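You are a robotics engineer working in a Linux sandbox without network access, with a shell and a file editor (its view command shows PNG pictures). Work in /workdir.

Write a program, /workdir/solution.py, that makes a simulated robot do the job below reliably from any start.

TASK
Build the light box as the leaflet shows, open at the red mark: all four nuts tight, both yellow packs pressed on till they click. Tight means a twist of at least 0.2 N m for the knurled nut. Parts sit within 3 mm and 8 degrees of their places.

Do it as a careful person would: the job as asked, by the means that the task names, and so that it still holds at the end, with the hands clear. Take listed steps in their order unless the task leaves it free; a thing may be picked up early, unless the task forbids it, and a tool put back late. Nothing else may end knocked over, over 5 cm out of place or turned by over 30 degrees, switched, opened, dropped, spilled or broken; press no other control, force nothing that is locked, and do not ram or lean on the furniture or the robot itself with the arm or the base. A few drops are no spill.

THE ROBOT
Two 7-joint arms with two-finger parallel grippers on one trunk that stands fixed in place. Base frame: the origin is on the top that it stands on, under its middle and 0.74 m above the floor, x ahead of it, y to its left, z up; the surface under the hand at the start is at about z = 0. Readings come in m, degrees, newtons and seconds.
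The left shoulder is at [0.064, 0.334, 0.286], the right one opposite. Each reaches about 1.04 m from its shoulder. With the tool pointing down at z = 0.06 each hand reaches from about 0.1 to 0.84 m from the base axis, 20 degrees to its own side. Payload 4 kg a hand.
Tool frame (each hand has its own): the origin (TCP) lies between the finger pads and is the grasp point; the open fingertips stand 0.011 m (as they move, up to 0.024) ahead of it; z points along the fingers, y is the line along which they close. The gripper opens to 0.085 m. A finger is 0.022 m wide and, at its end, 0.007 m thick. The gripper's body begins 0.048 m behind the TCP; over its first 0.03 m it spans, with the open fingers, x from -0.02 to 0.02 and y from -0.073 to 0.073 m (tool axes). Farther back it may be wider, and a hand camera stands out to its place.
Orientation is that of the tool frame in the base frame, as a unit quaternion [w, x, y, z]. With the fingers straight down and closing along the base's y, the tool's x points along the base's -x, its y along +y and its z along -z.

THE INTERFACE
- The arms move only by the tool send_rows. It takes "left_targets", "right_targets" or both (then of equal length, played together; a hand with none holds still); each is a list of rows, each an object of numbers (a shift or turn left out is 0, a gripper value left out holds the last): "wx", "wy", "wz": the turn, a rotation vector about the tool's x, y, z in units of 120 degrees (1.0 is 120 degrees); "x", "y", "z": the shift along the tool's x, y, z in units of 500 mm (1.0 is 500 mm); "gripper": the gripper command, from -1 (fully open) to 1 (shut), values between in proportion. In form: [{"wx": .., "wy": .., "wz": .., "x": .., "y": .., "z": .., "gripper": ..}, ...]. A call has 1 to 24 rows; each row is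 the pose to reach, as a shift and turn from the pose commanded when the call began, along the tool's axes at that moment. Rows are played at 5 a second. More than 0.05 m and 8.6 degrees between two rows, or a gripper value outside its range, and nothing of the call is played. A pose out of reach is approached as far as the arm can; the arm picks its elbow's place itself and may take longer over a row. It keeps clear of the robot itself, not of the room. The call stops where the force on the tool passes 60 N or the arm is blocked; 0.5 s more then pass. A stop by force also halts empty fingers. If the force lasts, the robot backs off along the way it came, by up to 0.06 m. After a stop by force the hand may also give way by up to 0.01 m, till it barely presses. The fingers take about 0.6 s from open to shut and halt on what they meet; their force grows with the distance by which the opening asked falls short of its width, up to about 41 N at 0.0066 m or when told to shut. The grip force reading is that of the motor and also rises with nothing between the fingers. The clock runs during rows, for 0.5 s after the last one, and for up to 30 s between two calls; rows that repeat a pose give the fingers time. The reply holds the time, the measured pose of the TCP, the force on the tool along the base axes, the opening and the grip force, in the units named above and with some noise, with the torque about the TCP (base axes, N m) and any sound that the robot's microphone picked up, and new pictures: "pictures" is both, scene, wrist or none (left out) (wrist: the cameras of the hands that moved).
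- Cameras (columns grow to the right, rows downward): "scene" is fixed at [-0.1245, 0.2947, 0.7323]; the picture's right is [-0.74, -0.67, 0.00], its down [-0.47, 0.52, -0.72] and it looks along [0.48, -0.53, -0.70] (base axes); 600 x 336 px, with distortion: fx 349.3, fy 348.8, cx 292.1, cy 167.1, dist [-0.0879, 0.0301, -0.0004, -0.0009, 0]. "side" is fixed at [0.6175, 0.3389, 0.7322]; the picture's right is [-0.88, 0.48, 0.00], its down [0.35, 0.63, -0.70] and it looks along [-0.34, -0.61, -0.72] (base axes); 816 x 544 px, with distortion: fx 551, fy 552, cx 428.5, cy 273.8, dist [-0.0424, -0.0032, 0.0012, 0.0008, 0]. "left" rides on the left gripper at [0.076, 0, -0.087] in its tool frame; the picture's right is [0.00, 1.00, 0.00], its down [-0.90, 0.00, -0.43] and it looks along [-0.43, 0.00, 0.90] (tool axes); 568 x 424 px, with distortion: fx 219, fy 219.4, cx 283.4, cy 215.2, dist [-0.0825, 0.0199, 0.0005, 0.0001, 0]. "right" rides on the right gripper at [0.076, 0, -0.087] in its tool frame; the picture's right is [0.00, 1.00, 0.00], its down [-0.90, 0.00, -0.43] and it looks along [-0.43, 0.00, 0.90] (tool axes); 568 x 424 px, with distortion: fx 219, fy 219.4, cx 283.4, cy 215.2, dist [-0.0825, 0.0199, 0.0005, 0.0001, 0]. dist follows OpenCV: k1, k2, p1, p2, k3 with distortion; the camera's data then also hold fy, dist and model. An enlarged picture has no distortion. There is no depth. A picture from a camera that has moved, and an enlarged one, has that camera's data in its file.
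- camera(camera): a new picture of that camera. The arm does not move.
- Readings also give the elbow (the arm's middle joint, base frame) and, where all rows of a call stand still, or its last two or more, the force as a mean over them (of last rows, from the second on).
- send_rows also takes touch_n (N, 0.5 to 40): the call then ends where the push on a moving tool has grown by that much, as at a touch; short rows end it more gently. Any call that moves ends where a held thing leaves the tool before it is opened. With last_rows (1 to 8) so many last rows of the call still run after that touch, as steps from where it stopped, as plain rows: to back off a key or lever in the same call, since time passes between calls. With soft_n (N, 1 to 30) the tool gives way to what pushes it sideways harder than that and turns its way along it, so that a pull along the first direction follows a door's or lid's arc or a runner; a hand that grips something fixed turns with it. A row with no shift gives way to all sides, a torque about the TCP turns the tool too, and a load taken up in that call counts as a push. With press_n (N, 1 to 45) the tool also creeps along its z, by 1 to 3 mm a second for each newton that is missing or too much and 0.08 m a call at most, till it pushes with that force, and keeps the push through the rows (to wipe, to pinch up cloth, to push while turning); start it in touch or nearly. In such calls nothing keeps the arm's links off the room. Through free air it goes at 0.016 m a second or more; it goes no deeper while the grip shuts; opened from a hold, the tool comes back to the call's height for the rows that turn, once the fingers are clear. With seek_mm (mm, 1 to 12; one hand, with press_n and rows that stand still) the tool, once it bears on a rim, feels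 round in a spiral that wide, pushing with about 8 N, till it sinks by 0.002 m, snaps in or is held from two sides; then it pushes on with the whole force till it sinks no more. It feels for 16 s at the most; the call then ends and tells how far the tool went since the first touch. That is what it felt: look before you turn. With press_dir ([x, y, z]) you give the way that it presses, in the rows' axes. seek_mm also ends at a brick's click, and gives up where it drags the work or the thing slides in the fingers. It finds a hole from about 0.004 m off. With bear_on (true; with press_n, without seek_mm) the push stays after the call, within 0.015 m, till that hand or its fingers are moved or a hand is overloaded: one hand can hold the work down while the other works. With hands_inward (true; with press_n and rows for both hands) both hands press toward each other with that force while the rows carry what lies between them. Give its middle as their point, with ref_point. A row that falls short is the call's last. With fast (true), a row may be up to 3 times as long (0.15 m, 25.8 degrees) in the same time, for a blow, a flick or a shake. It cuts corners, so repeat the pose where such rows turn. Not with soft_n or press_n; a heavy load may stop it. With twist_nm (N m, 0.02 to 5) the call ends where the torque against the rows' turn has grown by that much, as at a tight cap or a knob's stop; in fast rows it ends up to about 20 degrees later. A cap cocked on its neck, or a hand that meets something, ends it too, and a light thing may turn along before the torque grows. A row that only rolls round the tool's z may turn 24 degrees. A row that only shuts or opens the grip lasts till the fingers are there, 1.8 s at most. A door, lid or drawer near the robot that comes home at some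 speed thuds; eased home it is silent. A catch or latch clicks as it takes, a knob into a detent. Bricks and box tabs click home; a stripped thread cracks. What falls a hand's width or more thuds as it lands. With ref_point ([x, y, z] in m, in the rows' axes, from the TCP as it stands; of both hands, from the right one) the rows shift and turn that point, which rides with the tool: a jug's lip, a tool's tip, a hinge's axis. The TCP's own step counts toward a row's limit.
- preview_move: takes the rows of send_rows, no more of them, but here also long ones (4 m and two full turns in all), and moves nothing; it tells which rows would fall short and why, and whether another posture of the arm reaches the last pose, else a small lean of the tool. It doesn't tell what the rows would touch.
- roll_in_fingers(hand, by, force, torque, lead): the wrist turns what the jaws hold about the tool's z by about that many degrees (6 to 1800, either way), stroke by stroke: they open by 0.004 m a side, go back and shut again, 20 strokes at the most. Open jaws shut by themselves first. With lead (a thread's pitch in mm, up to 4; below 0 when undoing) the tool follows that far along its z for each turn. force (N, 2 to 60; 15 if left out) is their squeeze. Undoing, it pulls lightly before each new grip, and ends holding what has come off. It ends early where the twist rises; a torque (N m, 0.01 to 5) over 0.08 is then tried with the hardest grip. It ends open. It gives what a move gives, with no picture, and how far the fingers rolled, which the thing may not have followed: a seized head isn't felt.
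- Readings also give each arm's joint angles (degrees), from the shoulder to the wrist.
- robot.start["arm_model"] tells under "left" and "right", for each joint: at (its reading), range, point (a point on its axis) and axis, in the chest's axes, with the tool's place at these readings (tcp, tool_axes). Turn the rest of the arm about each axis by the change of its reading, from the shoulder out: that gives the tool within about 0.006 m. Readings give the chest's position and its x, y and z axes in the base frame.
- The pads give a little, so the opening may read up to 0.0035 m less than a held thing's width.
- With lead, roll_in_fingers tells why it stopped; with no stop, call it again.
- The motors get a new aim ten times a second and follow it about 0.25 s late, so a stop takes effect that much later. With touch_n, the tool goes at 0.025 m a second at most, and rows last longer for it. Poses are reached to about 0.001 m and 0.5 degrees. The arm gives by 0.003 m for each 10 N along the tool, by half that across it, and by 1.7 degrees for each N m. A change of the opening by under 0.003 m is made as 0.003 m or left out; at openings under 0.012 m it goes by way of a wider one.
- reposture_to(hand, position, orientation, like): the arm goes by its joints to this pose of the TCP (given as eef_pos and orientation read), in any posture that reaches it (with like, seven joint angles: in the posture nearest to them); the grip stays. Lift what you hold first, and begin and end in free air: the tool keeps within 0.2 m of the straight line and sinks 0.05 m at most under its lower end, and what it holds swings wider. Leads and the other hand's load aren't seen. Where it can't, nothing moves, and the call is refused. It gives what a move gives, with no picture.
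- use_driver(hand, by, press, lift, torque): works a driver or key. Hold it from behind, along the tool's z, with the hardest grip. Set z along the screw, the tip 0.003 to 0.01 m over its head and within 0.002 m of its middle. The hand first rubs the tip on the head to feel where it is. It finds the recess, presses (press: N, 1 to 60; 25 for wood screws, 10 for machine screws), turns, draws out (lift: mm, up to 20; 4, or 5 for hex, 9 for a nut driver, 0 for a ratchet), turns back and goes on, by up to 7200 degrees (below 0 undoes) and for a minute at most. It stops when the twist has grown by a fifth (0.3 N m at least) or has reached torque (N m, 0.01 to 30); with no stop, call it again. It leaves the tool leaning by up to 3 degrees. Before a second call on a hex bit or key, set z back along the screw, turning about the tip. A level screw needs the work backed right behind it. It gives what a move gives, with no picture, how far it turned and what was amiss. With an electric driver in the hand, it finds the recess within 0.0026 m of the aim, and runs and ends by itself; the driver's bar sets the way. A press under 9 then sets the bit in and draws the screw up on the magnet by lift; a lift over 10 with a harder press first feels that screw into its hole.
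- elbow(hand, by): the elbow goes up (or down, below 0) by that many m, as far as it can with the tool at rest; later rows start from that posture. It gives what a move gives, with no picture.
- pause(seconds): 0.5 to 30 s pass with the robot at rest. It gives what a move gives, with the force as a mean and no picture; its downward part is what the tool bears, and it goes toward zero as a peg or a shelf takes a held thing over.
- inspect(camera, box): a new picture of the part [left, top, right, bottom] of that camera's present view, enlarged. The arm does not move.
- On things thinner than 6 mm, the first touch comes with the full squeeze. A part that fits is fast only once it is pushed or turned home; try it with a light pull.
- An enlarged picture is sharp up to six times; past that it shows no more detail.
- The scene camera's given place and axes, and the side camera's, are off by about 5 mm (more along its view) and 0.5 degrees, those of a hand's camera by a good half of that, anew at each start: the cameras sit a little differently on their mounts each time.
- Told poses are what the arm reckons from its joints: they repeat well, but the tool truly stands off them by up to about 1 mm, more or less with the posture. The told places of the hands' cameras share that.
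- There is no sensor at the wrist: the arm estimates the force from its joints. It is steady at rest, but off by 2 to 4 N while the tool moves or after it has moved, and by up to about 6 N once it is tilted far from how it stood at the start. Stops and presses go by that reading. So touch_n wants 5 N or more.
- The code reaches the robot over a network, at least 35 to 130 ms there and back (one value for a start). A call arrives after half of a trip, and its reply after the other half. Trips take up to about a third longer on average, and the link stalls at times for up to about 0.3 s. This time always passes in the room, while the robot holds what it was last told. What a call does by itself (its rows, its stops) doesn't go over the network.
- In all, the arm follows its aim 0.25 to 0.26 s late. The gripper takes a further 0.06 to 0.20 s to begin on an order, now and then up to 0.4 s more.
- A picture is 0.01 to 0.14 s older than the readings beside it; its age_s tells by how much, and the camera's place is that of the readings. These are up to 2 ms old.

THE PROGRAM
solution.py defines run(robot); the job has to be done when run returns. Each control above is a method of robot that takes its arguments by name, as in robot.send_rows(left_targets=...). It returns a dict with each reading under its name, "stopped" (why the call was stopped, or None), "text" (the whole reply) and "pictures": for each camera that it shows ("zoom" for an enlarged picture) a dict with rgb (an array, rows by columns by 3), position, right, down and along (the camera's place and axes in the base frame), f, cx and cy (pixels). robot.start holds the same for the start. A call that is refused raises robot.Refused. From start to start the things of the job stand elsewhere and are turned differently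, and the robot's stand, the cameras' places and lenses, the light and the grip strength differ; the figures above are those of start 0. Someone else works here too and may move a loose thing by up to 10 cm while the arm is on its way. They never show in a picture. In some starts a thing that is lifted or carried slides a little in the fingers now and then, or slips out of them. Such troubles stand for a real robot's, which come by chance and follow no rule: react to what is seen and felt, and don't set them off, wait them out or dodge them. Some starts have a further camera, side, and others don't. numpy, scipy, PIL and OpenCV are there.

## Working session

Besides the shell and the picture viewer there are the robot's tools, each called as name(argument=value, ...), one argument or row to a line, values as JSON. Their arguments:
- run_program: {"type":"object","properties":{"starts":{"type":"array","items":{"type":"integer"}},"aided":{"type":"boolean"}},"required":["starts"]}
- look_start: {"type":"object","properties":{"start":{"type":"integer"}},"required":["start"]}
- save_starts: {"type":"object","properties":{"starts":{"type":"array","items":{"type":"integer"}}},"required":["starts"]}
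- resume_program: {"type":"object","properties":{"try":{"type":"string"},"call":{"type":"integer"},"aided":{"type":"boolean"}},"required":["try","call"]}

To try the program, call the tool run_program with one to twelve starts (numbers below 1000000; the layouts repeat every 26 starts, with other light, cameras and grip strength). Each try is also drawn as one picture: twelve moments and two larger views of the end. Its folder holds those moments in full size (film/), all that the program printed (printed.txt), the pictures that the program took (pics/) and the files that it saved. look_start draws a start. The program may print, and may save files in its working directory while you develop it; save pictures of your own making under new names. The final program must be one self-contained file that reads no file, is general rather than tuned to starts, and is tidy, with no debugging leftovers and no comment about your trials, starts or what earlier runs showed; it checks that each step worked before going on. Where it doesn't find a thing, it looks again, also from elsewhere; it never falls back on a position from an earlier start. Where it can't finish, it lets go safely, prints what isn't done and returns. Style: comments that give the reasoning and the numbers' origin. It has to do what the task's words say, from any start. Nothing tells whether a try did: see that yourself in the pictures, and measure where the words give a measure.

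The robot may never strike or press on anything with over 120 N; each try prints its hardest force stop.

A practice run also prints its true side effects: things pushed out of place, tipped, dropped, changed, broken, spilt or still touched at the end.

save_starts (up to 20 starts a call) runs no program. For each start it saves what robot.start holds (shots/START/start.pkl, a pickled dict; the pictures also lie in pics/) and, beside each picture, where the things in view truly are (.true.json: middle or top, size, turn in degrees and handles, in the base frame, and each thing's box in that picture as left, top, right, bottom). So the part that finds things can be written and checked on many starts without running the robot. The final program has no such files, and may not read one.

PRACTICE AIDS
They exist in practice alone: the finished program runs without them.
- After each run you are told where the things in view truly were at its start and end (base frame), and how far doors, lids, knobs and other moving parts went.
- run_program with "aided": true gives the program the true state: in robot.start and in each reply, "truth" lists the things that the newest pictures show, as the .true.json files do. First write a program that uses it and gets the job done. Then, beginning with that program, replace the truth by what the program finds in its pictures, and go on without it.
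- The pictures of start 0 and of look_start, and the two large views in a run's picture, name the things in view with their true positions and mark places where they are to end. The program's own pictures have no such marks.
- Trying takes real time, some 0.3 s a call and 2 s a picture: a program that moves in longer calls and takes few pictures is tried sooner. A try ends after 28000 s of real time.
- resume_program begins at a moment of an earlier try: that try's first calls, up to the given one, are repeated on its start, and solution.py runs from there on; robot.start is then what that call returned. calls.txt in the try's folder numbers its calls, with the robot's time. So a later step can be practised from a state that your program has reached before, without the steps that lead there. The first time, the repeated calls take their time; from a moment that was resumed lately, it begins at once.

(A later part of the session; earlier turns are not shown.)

```bash
cd /workdir && ls && wc -l src/* && cat src/10_base.py src/20_shapes.py src/25_parts.py
```

```text
__pycache__
build.sh
dev
fits
pics
resume.sh
runs
shots
solution.py
src
start0
view
   90 src/10_base.py
   83 src/20_shapes.py
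  179 src/25_parts.py
  182 src/30_vision.py
  129 src/40_arm.py
  183 src/50_scene.py
  158 src/60_plan.py
  275 src/70_job.py
  300 src/80_build.py
 1579 total
from copy import copy
from itertools import islice

import cv2
import numpy as np
from scipy import fft
from scipy.ndimage import distance_transform_edt
from scipy.optimize import least_squares
from scipy.spatial.transform import Rotation

MM = 0.001
UP = np.array([0.0, 0.0, 1.0])


class Trouble(Exception):
    """A step went wrong in a way that its caller may try again."""


# ---------------------------------------------------------------- geometry

def frame(p=(0, 0, 0), R=None):
    T = np.eye(4)
    T[:3, 3] = p
    if R is not None:
        T[:3, :3] = R
    return T


def rot(axis, degrees):
    return frame(R=Rotation.from_euler(axis, degrees, degrees=True).as_matrix())


def flat(x, y, z, yaw):
    return frame((x, y, z)) @ rot("z", yaw)


def shifted(T, d):
    return frame(d) @ T


def inv(T):
    return frame(-T[:3, :3].T @ T[:3, 3], T[:3, :3].T)


def apply(T, P):
    return np.asarray(P, float) @ T[:3, :3].T + T[:3, 3]


def twist(v):
    """Six numbers (shift in m, rotation vector in rad) as a frame."""
    return frame(v[:3], Rotation.from_rotvec(v[3:]).as_matrix())


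def untwist(T):
    return np.r_[T[:3, 3], Rotation.from_matrix(T[:3, :3]).as_rotvec()]


def yaw_of(T):
    return np.degrees(np.arctan2(T[1, 0], T[0, 0]))


def upright(T):
    return flat(*T[:3, 3], yaw_of(T))


def wrap(angle, period=360.0):
    return (angle + period / 2) % period - period / 2


def apart(A, B):
    return np.linalg.norm(A[:2, 3] - B[:2, 3])


def unit(v):
    return v / np.maximum(np.linalg.norm(v, axis=-1, keepdims=True), 1e-12)


def hand_pose(p, yaw, lean=0.0):
    """Fingers down, the hand camera on the side that yaw points to; lean tips
    the wrist toward the camera's side, about the line along which the jaws close."""
    return flat(*p, yaw) @ rot("y", lean) @ rot("x", 180)


def above(hand, height):
    """The hand drawn back upward in the plane of its pads, as it has to for a part that leans sideways."""
    return shifted(hand, unit(UP - hand[:3, 1] * hand[2, 1]) * height)


def lean_of(T):
    return np.degrees(np.arctan2(-T[2, 0], -T[2, 2]))


# ---------------------------------------------------------------- shapes

def rectangle(lx, ly, x=0.0, y=0.0):
    return np.array([(-1, -1), (1, -1), (1, 1), (-1, 1)]) * [lx / 2, ly / 2] + [x, y]


def circle(diameter, x=0.0, y=0.0, n=24):
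    a = np.arange(n) * 2 * np.pi / n
    return np.c_[np.cos(a), np.sin(a)] * diameter / 2 + [x, y]


class Solid:
    """An upright convex prism; it hides what is behind it and must not be run into."""

    def __init__(self, outline, z0, z1):
        side = np.roll(outline, -1, 0) - outline
        out = unit(np.c_[side[:, 1], -side[:, 0], np.zeros(len(side))])
        self.normals = np.vstack([out, UP, -UP])
        self.offsets = np.r_[(out[:, :2] * outline).sum(1), z1, -z0]
        self.corners = np.array([(x, y, z) for x, y in outline for z in (z0, z1)])

    def moved(self, T):
        new = copy(self)
        new.normals, new.corners = self.normals @ T[:3, :3].T, apply(T, self.corners)
        new.offsets = self.offsets + new.normals @ T[:3, 3]
        return new

    def distance(self, P):
        return (P @ self.normals.T - self.offsets).max(-1)

    def hides(self, eye, P, grow):
        start = self.normals @ eye - self.offsets - grow
        rate = (P - eye) @ self.normals.T
        t = -start / np.where(np.abs(rate) < 1e-9, 1e-9, rate)
        enter = np.where(rate < 0, t, -np.inf).max(1)
        leave = np.where(rate >= 0, t, np.inf).min(1)
        return (enter < leave) & (enter < 1) & (leave > 0)


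class Shape:
    """A part as solids and as points along its edges, each with the edge's
    direction and the normals of the two faces that meet there.  The origin is
    the middle of the underside, x runs along the length."""

    def __init__(self):
        self.solids = []
        self.points = np.zeros((0, 4, 3))

    def moved(self, T):
        new = Shape()
        new.solids, new.points = [solid.moved(T) for solid in self.solids], self.points @ T[:3, :3].T
        new.points[:, 0] += T[:3, 3]
        return new

    def edge(self, a, b, face1, face2, step):
        a, b = np.array(a, float), np.array(b, float)
        n = max(1, round(np.linalg.norm(b - a) / step))
        new = [(a + (b - a) * (i + 0.5) / n, unit(b - a), face1, face2) for i in range(n)]
        self.points = np.concatenate([self.points, np.array(new, float)])
        return self

    def rim(self, outline, z, step, up=1, out=1):
        """The edge round a top (up=1) or bottom face; out=-1 for a hole, 0 for a print."""
        for a, b in zip(outline, np.roll(outline, -1, 0)):
            side = unit(np.array([b[1] - a[1], a[0] - b[0], 0])) * out if out else UP
            self.edge([*a, z], [*b, z], UP * up, side, step)
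        return self

    def solid(self, outline, z0, z1):
        self.solids.append(Solid(outline, z0, z1))
        return self

    def sides(self, outline, z0, z1, step):
        faces = Solid(outline, z0, z1).normals[:-2]
        for i, corner in enumerate(outline):
            self.edge([*corner, z0], [*corner, z1], faces[i], faces[i - 1], step)
        return self

    def block(self, outline, z0, z1, step):
        self.solid(outline, z0, z1).rim(outline, z1, step).rim(outline, z0, step, up=-1)
        return self.sides(outline, z0, z1, step)


# Sizes were measured in enlarged pictures, heights also by touch.  Edges are a little
# rounded, so that a block's outline looks half a millimetre smaller than the block.
ROUNDED = 0.5 * MM
PLATE, RECESS_FLOOR, ROD_TOP = 14 * MM, 8 * MM, 156 * MM
POST_TOP, RAIL_TOP, BAR_TOP = 124 * MM, 132 * MM, 144 * MM
RODS = rectangle(180 * MM, 130 * MM)


def box_shape(length, width, height, step):
    return Shape().block(rectangle(length - ROUNDED, width - ROUNDED), 0, height, step)


def round_shape(diameter, z0, z1, chamfer=0.0):
    side, low, high = circle(diameter, n=48), z0 + chamfer, z1 - chamfer
    shape = Shape().solid(side, z0, high).sides(side, low, high, 2 * MM)
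    return shape.rim(circle(diameter - 2 * chamfer, n=48), z1, 5 * MM).rim(side, low, 5 * MM, up=-1)


def pack_shape(length=50 * MM, width=22 * MM, height=20 * MM, r=2.5 * MM):
    """The pack's edges are so round that only its silhouette is sharp."""
    shape = Shape().solid(rectangle(length - r, width - r), r / 2, height - r / 2)
    inner = rectangle(length - 2 * r, width - 2 * r)
    for a, b in zip(inner, np.roll(inner, -1, 0)):
        side = unit(np.array([b[1] - a[1], a[0] - b[0], 0]))
        for z, up in ((height - r, UP), (r, -UP)):
            faces = [side * np.cos(t) + up * np.sin(t) for t in np.linspace(0, np.pi / 2, 7)]
            for f, g in zip(faces, faces[1:]):
                out = unit(f + g) * r
                shape.edge(np.r_[a, z] + out, np.r_[b, z] + out, f, g, np.linalg.norm(b - a) / 16)
    return shape


def plate_shape():
    shape = box_shape(0.21, 0.16, PLATE, 6 * MM)
    for x, y in RODS:
        shape.solid(rectangle(8 * MM, 8 * MM, x, y), 0, ROD_TOP)
    return shape


def rods_shape(places):
    """The rods' threaded ends: 6 mm thick, chamfered to 4 mm."""
    shape = Shape()
    for x, y in places:
        thread = circle(6 * MM, x, y)
        shape.solid(thread, 0, ROD_TOP - 1.5 * MM).sides(thread, POST_TOP, ROD_TOP - 1.5 * MM, MM)
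        shape.rim(circle(4 * MM, x, y), ROD_TOP, MM)
    return shape


def post_shape():
    half, groove, core, height = 12 * MM, 2.25 * MM, 7.6 * MM, 110 * MM
    side = np.array([(-half, -half), (-groove, -half), (-groove, -core), (groove, -core), (groove, -half)])
    section = np.vstack([side @ rot("z", -a)[:2, :2] for a in (0, 90, 180, 270)])
    shape = Shape().solid(rectangle(2 * half, 2 * half), 0, height)
    shape.rim(section, height, 1.5 * MM).rim(rectangle(8.7 * MM, 8.7 * MM), height, 1.5 * MM, out=-1)
    shape.rim(section, 0, 1.5 * MM, up=-1)
    faces = shape.solids[0].normals[:4]
    for i in range(4):
        for k, other in ((0, faces[i - 1]), (1, faces[i]), (4, faces[i])):
            shape.edge([*section[5 * i + k], 0], [*section[5 * i + k], height], faces[i], other, 6 * MM)
    return shape


def panel_shape(length, height=108 * MM):
    """Seen edge on, a panel shows its length only by its short edges, so these get more points."""
    shape = box_shape(length, 3.3 * MM, height, 3 * MM)
    for x in (-1, 1):
        for z, up in ((0, -UP), (height, UP)):
            end = x * (length - ROUNDED) / 2
            shape.edge([end, -MM, z], [end, MM, z], up, [x, 0, 0], 0.25 * MM)
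    return shape


def strip_shape(length, height):
    shape = box_shape(length, 24 * MM, height, 3 * MM)
    for x in (-1, 1):
        shape.rim(circle(8 * MM, x * (length / 2 - 12 * MM), n=16), height, MM, out=-1)
    return shape


def bar_shape():
    shape = strip_shape(204 * MM, 12 * MM)
    for x in (-1, 1):
        shape.rim(rectangle(8 * MM, 8 * MM, x * 12 * MM), 12 * MM, MM, out=0)
    return shape


def nut_shape():
    """The knurled ring with the hole through it and the hub below it."""
    hole, hub = circle(8 * MM, n=16), circle(16 * MM, n=48)
    shape = round_shape(26 * MM, 4 * MM, 16 * MM).rim(hole, 16 * MM, MM, out=-1)
    return shape.solid(hub, 0, 4 * MM).rim(hub, 0, MM, up=-1).rim(hole, 0, MM, up=-1, out=-1)


# Colours as mean and spread of log red/green, log green/blue and log green, each less that of
# the wooden table, which takes out the camera's cast and gain.  Measured over many pictures.
COLOURS = {"wood": ((0.02, 0.03, -0.15), (0.06, 0.06, 0.6)),
           "mark": ((0.64, -0.22, -0.55), (0.25, 0.12, 0.5)),
           "base": ((-0.29, -0.19, 0.2), (0.05, 0.05, 0.5)),
           "puck": ((-0.11, -0.15, 0.05), (0.04, 0.05, 0.45)),
           "post": ((-0.16, -0.29, -0.1), (0.06, 0.06, 0.6)),
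           "backdrop": ((-0.33, -0.46, -0.85), (0.08, 0.08, 0.5)),
           "diffuser": ((-0.15, -0.27, -0.25), (0.07, 0.1, 0.6)),
           "rail": ((0.55, 0.15, -0.45), (0.18, 0.25, 0.6)),
           "light bar": ((-0.16, -0.29, -0.85), (0.06, 0.07, 0.5)),
           "nut": ((-0.02, 0.38, -0.05), (0.13, 0.15, 0.7)),
           "pack": ((0.05, 0.95, -0.2), (0.15, 0.35, 0.7))}


class Kind:
    """A kind of part in one stance.  It looks the same after a turn by symmetry (a fine step stands for
    round) and is laid out at the heights in feet: on its holder or on the table.  The jaws open by spare
    a side and take it bite below its top, at one of the grips (offset along it, turn)."""

    def __init__(self, name, shape, size, symmetry, feet=(0,), bite=0, spare=0, grips=((0, 0),)):
        self.name, self.colour, self.shape, self.symmetry, self.grips = name, name, shape, symmetry, grips
        self.length, self.width, self.height = self.size = np.array(size) * MM
        self.feet, self.bite, self.spare = np.array(feet) * MM, bite * MM, spare * MM
        self.round = symmetry < 90
        self.outline = circle(self.width) if self.round else rectangle(self.length, self.width)
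        self.body = Solid(self.outline, 0, self.height)
        self.corners = Solid(rectangle(self.length, self.width), 0, self.height).corners
        # Points just inside the part: from any side they show its colour.
        self.skin = np.c_[np.vstack([self.outline * 0.6, self.outline * 0.4]),
                          [self.height - min(self.height / 8, 0.012)] * 2 * len(self.outline)]
        self.stances, self.before, self.tip, self.axis = [self], self, frame(), UP * self.round

    def tipped(self, turn=0, symmetry=180, colour=None):
        """Adds the stance in which the part has fallen over toward x from this one, after a turn
        about the upright.  Tipping it back about the jaws' axis, by tip, gives the stance before."""
        R = rot("y", 90) @ rot("z", turn)
        length, _, height = size = np.abs(R[:3, :3] @ self.size) / MM
        T = frame(UP * height * MM / 2) @ R @ frame(-UP * self.height / 2)
        # At 45 degrees the fingers' corners reach 13.5 mm from the grip, and must clear the table both times.
        offset, bite = max(16 - length / 2, length / 2 - 30), min(height - 2.5, height / 2 + 11, 40)
        kind = Kind(self.name, self.shape.moved(T), size, symmetry, (0,), bite, self.spare / MM, [(offset, 0), (offset, 180)])
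        kind.stances, kind.before, kind.tip, kind.axis = self.stances, self, inv(T), apply(R, self.axis)
        kind.colour = colour or self.name
        self.stances.append(kind)
        return kind


BASE = Kind("base", plate_shape(), (210, 160, 14), 180)
PUCK = Kind("puck", round_shape(0.05, 0, 0.024, MM), (50, 50, 24), 15, bite=15, spare=7)
POST = Kind("post", post_shape(), (24, 24, 110), 90, (10, 0), bite=32, spare=7)
BACKDROP = Kind("backdrop", panel_shape(0.164), (164, 3, 108), 180, (5,), bite=40, spare=10, grips=[(20, 0)])
DIFFUSER = Kind("diffuser", panel_shape(0.114), (114, 3, 108), 180, (5,), bite=40, spare=10)
RAIL = Kind("rail", strip_shape(0.154, 0.008), (154, 24, 8), 180, (12, 0), bite=7.5, spare=5)
BAR = Kind("light bar", bar_shape(), (204, 24, 12), 180, (12, 0), bite=10, spare=5,
           grips=[(offset, 0) for offset in (0, -20, 20, -42, 42)])
NUT = Kind("nut", nut_shape(), (26, 26, 16), 15, bite=13, spare=6)
PACK = Kind("pack", pack_shape(), (50, 22, 20), 180, bite=14, spare=6, grips=[(0, 0), (0, 90)])
PANELS = BACKDROP, DIFFUSER
# How the parts lie after a fall.  Only the nut and the bar, with its cream strip, show which way up they are.
for part in PUCK, POST, PACK:
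    part.tipped()
for part in PACK, BACKDROP, DIFFUSER:
    part.tipped(90)
NUT.tipped(symmetry=360).tipped(symmetry=15)
BAR.tipped(symmetry=360).tipped(colour="puck")
RECESS = Shape().rim(circle(51.5 * MM, n=48), PLATE, 5 * MM, out=-1)
SLOT = Shape().solid(rectangle(0.18, 0.04), -0.005, 0.022)


class Thing:
    def __init__(self, kind, pose, quality=1.0):
        self.kind, self.pose, self.quality = kind, pose, quality

    @property
    def middle(self):
        return apply(self.pose, UP * self.kind.height / 2)

    @property
    def gripped(self):
        """Its pose in the jaws, which stand a panel that leans in its slot upright over its foot."""
        roll = np.degrees(np.arcsin(self.pose[2, 1]))
        return self.pose @ rot("x", -roll if self.kind in PANELS and abs(roll) < 4 else 0)
```

```bash
cd /workdir && cat src/60_plan.py
```

```text
# ---------------------------------------------------------------- planning

CRUISE = 0.195  # hand and load cross the table above this: 35 mm over the finished box


def raised(T, load=()):
    """T moved up until fingertips and load (points in the tool frame) are at cruising height."""
    lowest = apply(T, [(-0.011, 0, 0.024), (0.011, 0, 0.024), *load])[:, 2].min()
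    return shifted(T, UP * max(CRUISE - lowest, 0))


def reachable(T):
    """Within the joints' ranges (elbow 2 to 145, wrist 117 and 175 degrees), with a margin."""
    q = posture(T)
    return 22 < q[3] < 143 and abs(q[5]) < 113 and abs(q[6]) < 170 and (abs(q[4]) < 60 or abs(q[5]) > 25)


class Grip:
    """The hand in a part's frame: as it comes, and once the jaws are shut.  The two
    differ by the skew, through which the closing jaws turn a part that lies on the table."""

    def __init__(self, kind, lean=0, offset=0, turn=0, skew=0):
        self.span = kind.length if turn == 90 else kind.width
        a, s = np.radians(abs(lean)), np.radians(abs(skew))
        # The hand leans about a point 8 mm behind the fingertips, which goes
        # up so that the corners of the 22 mm wide fingers come no lower.
        pads = hand_pose(UP * (kind.height - kind.bite + (8 * np.cos(a) + 11 * np.sin(a)) * MM), turn, lean)
        hand = pads @ frame([0, 0, 8 * MM - tips_ahead(self.span)])
        self.coming, self.shut = (flat(offset * MM, 0, 0, angle) @ hand for angle in (skew, 0))
        self.opening = self.span / np.cos(s) + (22 * MM / np.cos(a) + kind.bite * np.tan(a)) * np.tan(s) + 2 * kind.spare
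        self.load = apply(inv(self.shut), kind.corners)
        balls = hand_balls(min(self.opening, OPEN))
        self.fits = self.opening <= OPEN and (kind.body.distance(apply(self.coming, balls[:, :3])) > balls[:, 3] + MM).all()


class Room:
    """What the arm must not run into."""

    def __init__(self):
        # The robot's own parts: the right arm's column, the parked left arm, the camera mast.
        self.fixed = [Solid(circle(0.105, *SHOULDER[:2], n=12), 0, 0.34),
                      Solid(circle(0.15, SHOULDER[0], -SHOULDER[1], n=12), 0, 0.8),
                      Solid(circle(0.15, 0.03, 0, n=12), 0, 0.12),
                      Solid(circle(0.11, -0.02, 0, n=12), 0, 0.8)]
        self.wall, self.clutter, self.base = -np.inf, None, None
        # bumps are the hand's poses at which a grip has failed.
        self.loose, self.built, self.bumps = [], [], []

    def bodies(self, but=None):
        """Shape and pose of each known part; built parts are kept in the base's frame."""
        found = [(t.kind.shape, t.pose) for t in self.loose if t is not but]
        found += [(t.kind.shape, self.base @ t.pose) for t in self.built if t is not but]
        return found + ([] if self.base is None else [(BASE.shape, self.base)])

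    def box(self):
        """The base with what is built on it, as one coarse shape."""
        shape = plate_shape()
        for t in self.built:
            outline, z = t.kind.outline @ t.pose[:2, :2].T + t.pose[:2, 3], t.pose[2, 3]
            shape.block(outline, z, z + t.kind.height, 8 * MM)
        return shape

    def clearance(self, poses, opening, load=(), but=None):
        """The least gaps that hand, elbow and load leave at these hand poses: to what
        is known for sure, and to the clutter, which may be smaller than it seems."""
        balls = np.vstack([hand_balls(opening)] + [(*p, 0) for p in load])
        P = np.vstack([np.vstack([apply(T, balls[:, :3]), links(posture(T))[0][:3, 3]]) for T in poses])
        radius = np.tile(np.r_[balls[:, 3], ELBOW], len(poses))
        # Only fingers and load may come close to the table.
        gap = np.minimum(P[:, 2] + 0.02 * (radius < 5 * MM), P[:, 1] - self.wall)
        for solid in self.fixed:
            gap = np.minimum(gap, solid.distance(P))
        low = P[:, 2] - radius < CRUISE
        for shape, T in self.bodies(but):
            Q = apply(inv(T), P[low])
            for solid in shape.solids:
                gap[low] = np.minimum(gap[low], solid.distance(Q))
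        near = P[:, 2] < 0.45
        return (gap - radius).min(), (self.clutter.distance(P[near]) - radius[near]).min() if self.clutter else 1

    def handiest(self, poses, hand, opening, thing, load, swung=False):
        """Of these poses of a thing, the one where the hand (given in its
        frame) can best come straight down.  Returns a cost and that pose."""
        best = np.inf, None
        for S in poses:
            low = S @ hand
            high, q = raised(low, load), np.abs(posture(low))
            # Prefer the fingers upright, the wrist near the middle of its range, and the arm not swung round behind its column.
            slant = np.degrees(np.arccos(np.clip(-low[2, 2], -1, 1)))
            cost = slant / 16 + q[6] / 100 + max(q[0] - 80, 0) / 10
            cost += 3 * sum(np.abs(low - T).max() < 0.2 and apart(low, T) < 0.012 for T in self.bumps)
            if cost < best[0] and slant < 58 and reachable(low) and reachable(high):
                way = [above(low, z) for z in np.arange(0, high[2, 3] - low[2, 3] + 0.02, 0.02)]
                gap, doubtful = self.clearance(way, opening, load if swung else (), but=thing)
                cost += np.inf if gap < 2 * MM else 8 * max(1 - min(gap, doubtful) / (15 * MM), 0) ** 2
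                if cost < best[0]:
                    best = cost, S
        return best

    def plan(self, thing, goals, stance, skews=(0,)):
        """A grip that suits the thing and one of the goals, where it is to stand in this stance: its cost and (grip,
        pose to take it at, pose to put it at).  The hand leans only as far as reach, obstacles or tipping ask for."""
        best, kind = (np.inf, None), thing.kind
        tip = frame() if stance is kind else kind.tip
        sources = [thing.gripped @ rot("z", turn) for turn in range(0, 360, kind.symmetry)]
        goals = [T @ rot("z", turn) for T in goals for turn in range(0, 360, min(stance.symmetry, 180))]
        choices = [(rank * 0.7 + abs(skew) / 8, lean, *where, skew)
                   for lean in range(-54, 49, 6) for rank, where in enumerate(kind.grips) for skew in skews]
        for cost, *choice in sorted(choices, key=lambda choice: choice[0] + abs(choice[1]) / 8):
            if cost + abs(choice[0]) / 16 >= best[0]:
                continue
            grip = Grip(kind, *choice)
            if grip.fits and (tip @ grip.shut)[2, 2] < -0.5:
                taking, source = self.handiest(sources, grip.coming, grip.opening, thing, grip.load, choice[-1] != 0)
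                if cost + taking < best[0]:
                    putting, target = self.handiest(goals, tip @ grip.shut, grip.opening, thing, grip.load)
                    if cost + taking + putting < best[0]:
                        best = cost + taking + putting, (grip, source, target)
        return best

    def free_spots(self, kind, near):
        """Poses on bare table with room for the fingers, those at a handy distance from the shoulder first."""
        line = np.outer(np.linspace(-0.5, 0.5, 9), [max(kind.length - kind.width, 0), 0, 0])
        places = TABLE[60:270:10, ::10].reshape(-1, 3)
        rank = np.abs(np.linalg.norm(places[:, :2] - SHOULDER[:2], axis=1) - 0.33)
        for p in places[np.argsort(rank + 0.2 * np.linalg.norm(places - near, axis=1))]:
            for turn in (0,) if kind.round else (0, 45, -45, 90):
                T = flat(*p, azimuth(p) + turn)
                P, room = apply(T, line) + UP * 0.013, kind.width / 2 + 0.022
                if P[:, 1].min() > self.wall + 0.09 and self.clutter.bare_table(P).min() > room and all(
                        solid.distance(apply(inv(S), P)).min() > room for shape, S in self.bodies() for solid in shape.solids):
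                    yield T

    def way_is_clear(self, A, B, opening, load):
        a, b = posture(A), posture(B)
        poses = [links(a + (b - a) * t)[1] for t in np.linspace(0, 1, 19)]
        ends = np.minimum(np.array(self.clearance([A, B], opening, load)) - MM, [12 * MM, 0])
        return all(self.clearance(poses, opening, load) >= ends)

    def route(self, A, B, opening, load):
        """The fewest stops that bring the hand from A to B.  Detours lead over the middle of the work place,
        where the wrist has room to turn, or past the wall with the upper arm upright or leaning back."""
        a, b = posture(A), posture(B)
        if self.way_is_clear(A, B, opening, load):
            return [B]
        stops = [raised(links([heading, upper, 0, fore - upper, 0, 180 - fore, turn])[1], load)
                 for heading in (20, a[0], b[0]) for upper, fore in ((8, 115), (0, 120), (-15, 118)) for turn in (a[6], b[6])]
        stops = [T for T in stops if reachable(T) and min(self.clearance([T], opening, load)) > 12 * MM]
        ways = [[A]]
        for way in ways:
            for T in [T for T in stops if self.way_is_clear(way[-1], T, opening, load)]:
                if self.way_is_clear(T, B, opening, load):
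                    return way[1:] + [T, B]
                stops = [S for S in stops if S is not T]
                ways.append(way + [T])
        raise Trouble("the arm found no free way")
```

```bash
cd /workdir && cat src/30_vision.py src/40_arm.py
```

```text
# ---------------------------------------------------------------- pictures

class View:
    """A picture with its camera.  mount is the measured error of the told camera place."""

    def __init__(self, picture, mount=np.eye(4), blockers=()):
        self.rgb = np.asarray(picture["rgb"], np.float32)
        self.size = np.array(self.rgb.shape[1::-1])
        self.focal = np.array([picture["f"], picture.get("fy", picture["f"])])
        self.centre = np.array([picture["cx"], picture["cy"]])
        self.dist = picture.get("dist", np.zeros(5))
        axes = np.array([picture[k] for k in ("right", "down", "along")]).T
        self.told = frame(picture["position"], Rotation.from_matrix(axes).as_matrix())
        self.mount, self.blockers = mount, list(blockers)
        self._slopes = {}

    @property
    def pose(self):
        return self.told @ self.mount

    def project(self, P):
        Q = apply(inv(self.pose), P)
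        depth = np.maximum(Q[..., 2], 1e-6)
        # The lens formula folds back far outside the picture, so clip there.
        x, y = np.clip(Q[..., 0] / depth, -2.2, 2.2), np.clip(Q[..., 1] / depth, -2.2, 2.2)
        k1, k2, p1, p2 = self.dist[:4]
        r = x * x + y * y
        g = 1 + k1 * r + k2 * r * r
        return np.stack([x * g + 2 * p1 * x * y + p2 * (r + 2 * x * x),
                         y * g + p1 * (r + 2 * y * y) + 2 * p2 * x * y], -1) * self.focal + self.centre

    def shows(self, P, others=(), border=4):
        uv = self.project(P)
        seen = ((uv > border) & (uv < self.size - 1 - border)).all(-1)
        eye = self.pose[:3, 3]
        for shape, T, grow in [(s, T, 1.5 * MM) for s, T in self.blockers] + list(others):
            back = inv(T)
            for solid in shape.solids:
                seen[seen] = ~solid.hides(apply(back, eye), apply(back, P[seen]), grow)
        return seen

    def slopes(self, level):
        """Gradients of brightness and of two colour ratios at 1/2**level of the size.
        Ratios don't change in a shadow, so they count more than brightness."""
        if level not in self._slopes:
            small = cv2.GaussianBlur(self.rgb, (0, 0), 0.8)
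            for _ in range(level):
                small = cv2.pyrDown(small)
            r, g, b = np.moveaxis(np.log(small + 20), -1, 0)
            layers = np.dstack([g, 2.5 * (r - g), 2 * (g - b)])
            self._slopes[level] = np.stack([cv2.Sobel(layers, cv2.CV_32F, *d, scale=1 / 8)
                                            for d in ((1, 0), (0, 1))], -1)
        return self._slopes[level]


def sample(image, uv):
    flat_uv = np.float32(uv).reshape(len(uv), -1, 2)
    got = cv2.remap(image, flat_uv[..., 0], flat_uv[..., 1], cv2.INTER_LINEAR, borderMode=cv2.BORDER_REPLICATE)
    return got.reshape(uv.shape[:-1] + image.shape[2:])


def outline_in(view, shape, T, axes, others):
    """The shape's visible edge points: pixels, edge normals, and how the pixels
    move with each of the given twists of the shape."""
    P, along, face1, face2 = np.moveaxis(shape.points, 1, 0)
    ray = unit(apply(inv(T), view.pose[:3, 3]) - P)
    a, b, bend = (face1 * ray).sum(1), (face2 * ray).sum(1), (face1 * face2).sum(1)
    # The facets of a round side show no edge except along its silhouette.
    keep = np.where((bend > 0.9) & (bend < 0.9999), a * b < 0, np.maximum(a, b) > 0.02)
    keep &= np.abs((along * ray).sum(1)) < 0.985
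    P, along = P[keep], along[keep]
    keep = view.shows(apply(T, P), [(shape, T, -0.6 * MM)] + [(s, S, 1 * MM) for s, S in others])
    P, along = P[keep], along[keep]
    uv = view.project(apply(T, P))
    tangent = unit(view.project(apply(T, P + along * 1e-4)) - uv)
    moves = [(view.project(apply(T @ twist(a * 1e-4), P)) - uv) / 1e-4 for a in axes]
    return uv, tangent[:, ::-1] * [1, -1], np.stack(moves, -1)


def edge_strength(view, level, uv, normal):
    """0 to 1: how clearly an edge with this normal runs through each pixel."""
    slopes = view.slopes(level)
    at = np.clip(np.rint(uv / 2 ** level).astype(int), 0, np.array(slopes.shape[1::-1]) - 1)
    g = slopes[at[..., 1], at[..., 0]]
    nx, ny = np.float32(normal[..., :1]), np.float32(normal[..., 1:])
    across = np.sqrt(((g[..., 0] * nx + g[..., 1] * ny) ** 2).sum(-1))
    along = np.sqrt(((g[..., 1] * nx - g[..., 0] * ny) ** 2).sum(-1))
    net = np.maximum(across - along, 0)
    return net / (net + 0.06)


def nearest_edges(view, uv, normal, reach):
    """For each point the sub-pixel distance to the best edge across it, and whether there is one."""
    steps = np.arange(-reach - 1.5, reach + 1.6, 0.5)
    tangent = normal[:, ::-1] * [1, -1]
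    line = uv[:, None] + steps[:, None] * normal[:, None]
    profile = sum(sample(view.rgb, line + t * tangent[:, None]) for t in (-2, -1, 0, 1, 2)) / 5
    change = profile[:, 4:] + profile[:, 3:-1] - profile[:, 1:-3] - profile[:, :-4]
    slope = np.linalg.norm(change, axis=-1) / 3
    left, mid, right = slope[:, :-2], slope[:, 1:-1], slope[:, 2:]
    steps = steps[3:-3]
    merit = np.where((mid >= left) & (mid > right), np.sqrt(mid), 0) * np.exp(-0.7 * (steps / reach) ** 2)
    i, k = np.arange(len(uv)), merit.argmax(1)
    a, b, c = left[i, k], mid[i, k], right[i, k]
    offset = steps[k] + 0.25 * (a - c) / np.minimum(a - 2 * b + c, -1e-6)
    # Grain gives slopes of about one grey level a pixel.
    return offset, (merit[i, k] > 0) & (b > 2.0 + 0.008 * profile.mean((1, 2)))


X, Y, Z, ROLL, PITCH, YAW = np.eye(6)
DEG = np.radians(1)


class Fit:
    """quality is the share of the visible edge points that lie on an edge; hold is the
    mean square of how far these move with each freedom, which says how well it is fixed."""

    def __init__(self, pose, quality=0.0, hold=None):
        self.pose, self.quality, self.hold = pose, quality, hold


def search(views, shape, T, freedom, others):
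    """Coarse-to-fine search of the pose over the ranges in freedom; the few best poses."""
    axes, ranges = np.array([a for a, _ in freedom]), np.array([r for _, r in freedom])
    seen = [(v,) + outline_in(v, shape, T, axes, others) for v in views]
    seen = [(v, uv[::k], n[::k], J[::k]) for v, uv, n, J in seen if len(uv) for k in [1 + len(uv) // 160]]
    if not seen:
        return []
    pixels = np.sqrt(np.mean(np.concatenate([(J ** 2).sum(1) for _, _, _, J in seen]), 0))
    level = 0
    while level < 4 and np.prod(2 * np.ceil(ranges * pixels / 2 ** level / 1.5) + 1) > 5000:
        level += 1
    step = 1.5 * 2 ** level / pixels
    grid = [np.linspace(-r, r, 2 * int(np.ceil(r / s)) + 1) * (r > 0.4 * s) for r, s in zip(ranges, step)]
    tries = np.stack(np.meshgrid(*[np.unique(g) for g in grid]), -1).reshape(-1, len(axes))
    around = np.stack(np.meshgrid(*[(-1, 0, 1)] * len(axes)), -1).reshape(-1, len(axes))
    while True:
        score = sum(edge_strength(v, level, uv + np.einsum("nik,mk->mni", J, tries), n).sum(1)
                    for v, uv, n, J in seen)
        best = []
        for k in np.argsort(-score)[:300]:
            if len(best) < 6 and all(np.abs((tries[k] - b) / step).max() > 1.6 for b in best):
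                best.append(tries[k])
        if level == 0:
            return [T @ twist(b @ axes) for b in best[:3]]
        level, step = level - 1, step / 2
        tries = np.concatenate([b + around * step for b in best])


def refine(views, shape, T, freedom, others):
    axes, ranges = np.array([a for a, _ in freedom]), np.array([r for _, r in freedom])
    for reach in (4, 3, 2.5, 2, 2):
        rows = [(np.einsum("ni,nik->nk", n, J),) + nearest_edges(v, uv, n, reach)
                for v in views for uv, n, J in [outline_in(v, shape, T, axes, others)] if len(uv)]
        if not rows:
            return Fit(T)
        A, offset, found = (np.concatenate(c) for c in zip(*rows))
        move = np.zeros(len(axes))
        for _ in range(4):
            w = found / (1 + ((offset - A @ move) / (0.3 * reach)) ** 2) ** 2
            # The weak prior keeps a freedom that the picture says nothing about where it was.
            move = np.linalg.solve((A.T * w) @ A + np.diag(9 / ranges ** 2), (A.T * w) @ offset)
        T = T @ twist(move @ axes)
    # The few extra points in the divisor keep a mostly hidden shape from scoring well.
    return Fit(T, np.sum(found & (np.abs(offset - A @ move) < 1.2)) / (len(offset) + 2), (A.T * w) @ A / (w.sum() + 2))


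def fit(views, shape, T, freedom, others=()):
    """Lay a shape's edges on those in the pictures.  freedom lists (twist, range) in the shape's own axes."""
    fits = [refine(views, shape, S, freedom, others) for S in search(views, shape, T, freedom, others)]
    return max(fits, key=lambda f: f.quality, default=Fit(T))


def on_table(reach, turn=0.0):
    return [(X, reach), (Y, reach)] + ([(YAW, turn * DEG)] if turn else [])


def about(T, freedom):
    """Twists given in the frame T, as twists in the frame that T is given in."""
    return [(untwist(T @ twist(a * 1e-4) @ inv(T)) / 1e-4, r) for a, r in freedom]


# ---------------------------------------------------------------- the arm

# From the arm model: the right shoulder, and the lengths of upper arm, forearm and wrist to TCP.
SHOULDER = np.array([0.06, -0.33, 0.286])
UPPER_ARM, FOREARM, HAND_LENGTH = 0.4208, 0.3143, 0.3095
ELBOW = 0.088  # the housings round it reach 0.084 m from the told point
OPEN = 0.085


def azimuth(p):
    return np.degrees(np.arctan2(p[1] - SHOULDER[1], p[0] - SHOULDER[0]))


def posture(T, side=1):
    """Joint angles for a hand pose with the elbow up, in the upright plane through
    shoulder and wrist, where it can't swing into the wall.  side is -1 for the left arm."""
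    wrist = T[:3, 3] - HAND_LENGTH * T[:3, 2] - SHOULDER * [1, side, 1]
    heading, d = np.degrees(np.arctan2(wrist[1], wrist[0])), np.linalg.norm(wrist)

    def angle(p, q, opposite):
        return np.degrees(np.arccos(np.clip((p * p + q * q - opposite ** 2) / (2 * p * q), -1, 1)))

    elbow = 180 - angle(UPPER_ARM, FOREARM, d)
    shoulder = np.degrees(np.arccos(wrist[2] / d)) - angle(UPPER_ARM, d, FOREARM)
    rest = inv(rot("z", heading) @ rot("y", shoulder + elbow)) @ T @ rot("z", 180)
    a, b, c = Rotation.from_matrix(rest[:3, :3]).as_euler("ZYZ", degrees=True)
    if abs(a) > 90:
        a, b, c = wrap(a + 180), -b, wrap(c + 180)
    return np.array([heading * side, shoulder, 0, elbow, -a * side, b, -c * side])


def links(q):
    """Elbow and hand frames of the right arm in such a posture."""
    elbow = frame(SHOULDER) @ rot("z", q[0]) @ rot("y", q[1]) @ frame(UP * UPPER_ARM)
    wrist = elbow @ rot("y", q[3]) @ frame(UP * FOREARM) @ rot("z", -q[4]) @ rot("y", q[5])
    return elbow, wrist @ frame(UP * HAND_LENGTH) @ rot("z", 180 - q[6])


def tips_ahead(opening):
    """How far the fingertips stand ahead of the TCP: 11 mm when open, 24 mm when shut, on 57 mm links."""
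    return 0.011 + 0.057 * (np.sqrt(1 - (0.64 - (OPEN - opening) / 0.114) ** 2) - 0.768)


def hand_balls(opening):
    """The hand as balls (x, y, z, radius in the tool frame), sized from pictures of it."""
    h, t = opening / 2 / MM, tips_ahead(opening) / MM
    half = [(x, h + 3.5, t - z, 4) for x in (-7, 0, 7) for z in (4, 12, 22, 32)]
    half += [(x, h + y, t - z, 9) for x in (-6, 6) for y, z in ((10, 42), (20, 54))]
    half += [(0, 50 + h / 4, -55, 14), (0, 50 + h / 4, -78, 14), (0, 30, -62, 21)]
    half += [(-42, 8, -112, 24), (55, 25, -175, 30)]
    axis = [(0, 0, -z, 42) for z in (92, 120, 150)] + [(0, 0, -z, 50) for z in (190, 230, 270, 310)]
    return np.array(half + [(x, -y, z, r) for x, y, z, r in half] + axis + [(52, 0, -112, 18), (82, 0, -98, 23)]) * MM


class Dropped(Trouble):
    """The held part has left the jaws."""


class Refused(Trouble):
    """The robot wouldn't carry out a call; nothing has moved."""


class Arm:
    """The right arm.  Rows count from the pose last commanded, which is kept as aim."""

    def __init__(self, robot):
        self.robot, self.state = robot, dict(robot.start)
        self.aim = self.pose
        self.holding = None  # the width of what the jaws hold
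        self.heard = ""

    def call(self, control, aim=None, **arguments):
        try:
            reply = getattr(self.robot, control)(**arguments)
        except self.robot.Refused as refusal:
            raise Refused(f"{control} was refused: {refusal}")
        self.state.update(reply)
        self.heard += " ".join(line for line in reply["text"].splitlines() if line.startswith("heard"))
        self.aim = self.pose if reply["stopped"] or aim is None else aim
        if self.holding and self.opening < min(self.holding / 3, self.holding - 2 * MM):
            self.holding = None
            raise Dropped("the part slipped out of the jaws")
        return reply["stopped"]

    @property
    def pose(self):
        w, x, y, z = self.state["right_orientation"]
        return frame(self.state["right_eef_pos"], Rotation.from_quat([x, y, z, w]).as_matrix())

    @property
    def opening(self):
        return self.state["right_grip_width"]

    @property
    def force(self):
        """How hard the tool bears down."""
        return self.state["right_contact_force"][2]

    def picture(self, camera, box=None):
        self.call("inspect", self.aim, camera=camera, box=box) if box else self.call("camera", self.aim, camera=camera)
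        return self.state["pictures"]["zoom" if box else camera]

    def reposture(self, T, hand="right"):
        x, y, z, w = Rotation.from_matrix(T[:3, :3]).as_quat().tolist()
        return self.call("reposture_to", T if hand == "right" else self.aim, hand=hand, position=T[:3, 3].tolist(),
                         orientation=[w, x, y, z], like=posture(T, 1 if hand == "right" else -1).tolist())

    def play(self, poses, **options):
        rows = [dict(zip(("x", "y", "z", "wx", "wy", "wz"),
                         (untwist(inv(self.aim) @ T) / np.repeat([0.5, 120 * DEG], 3)).tolist())) for T in poses]
        return self.call("send_rows", None if "press_n" in options else poses[-1], right_targets=rows, **options)

    def move(self, T, step=0.02, **options):
        """A straight line to T, step metres (or four times as many radians) a row."""
        start = self.aim
        way = untwist(inv(start) @ T)
        n = max(1, int(np.ceil(max(np.linalg.norm(way[:3]), np.linalg.norm(way[3:]) / 4) / step)))
        poses = [start @ twist(way * (i + 1) / n) for i in range(n)]
        for i in range(0, n, 24):
            stopped = self.play(poses[i:i + 24], **options)
            if stopped:
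                return stopped
        return None

    def grip(self, opening):
        self.holding = None
        self.call("send_rows", self.aim, right_targets=[{"gripper": float(np.clip(1 - 2 * opening / OPEN, -1, 1))}])
```

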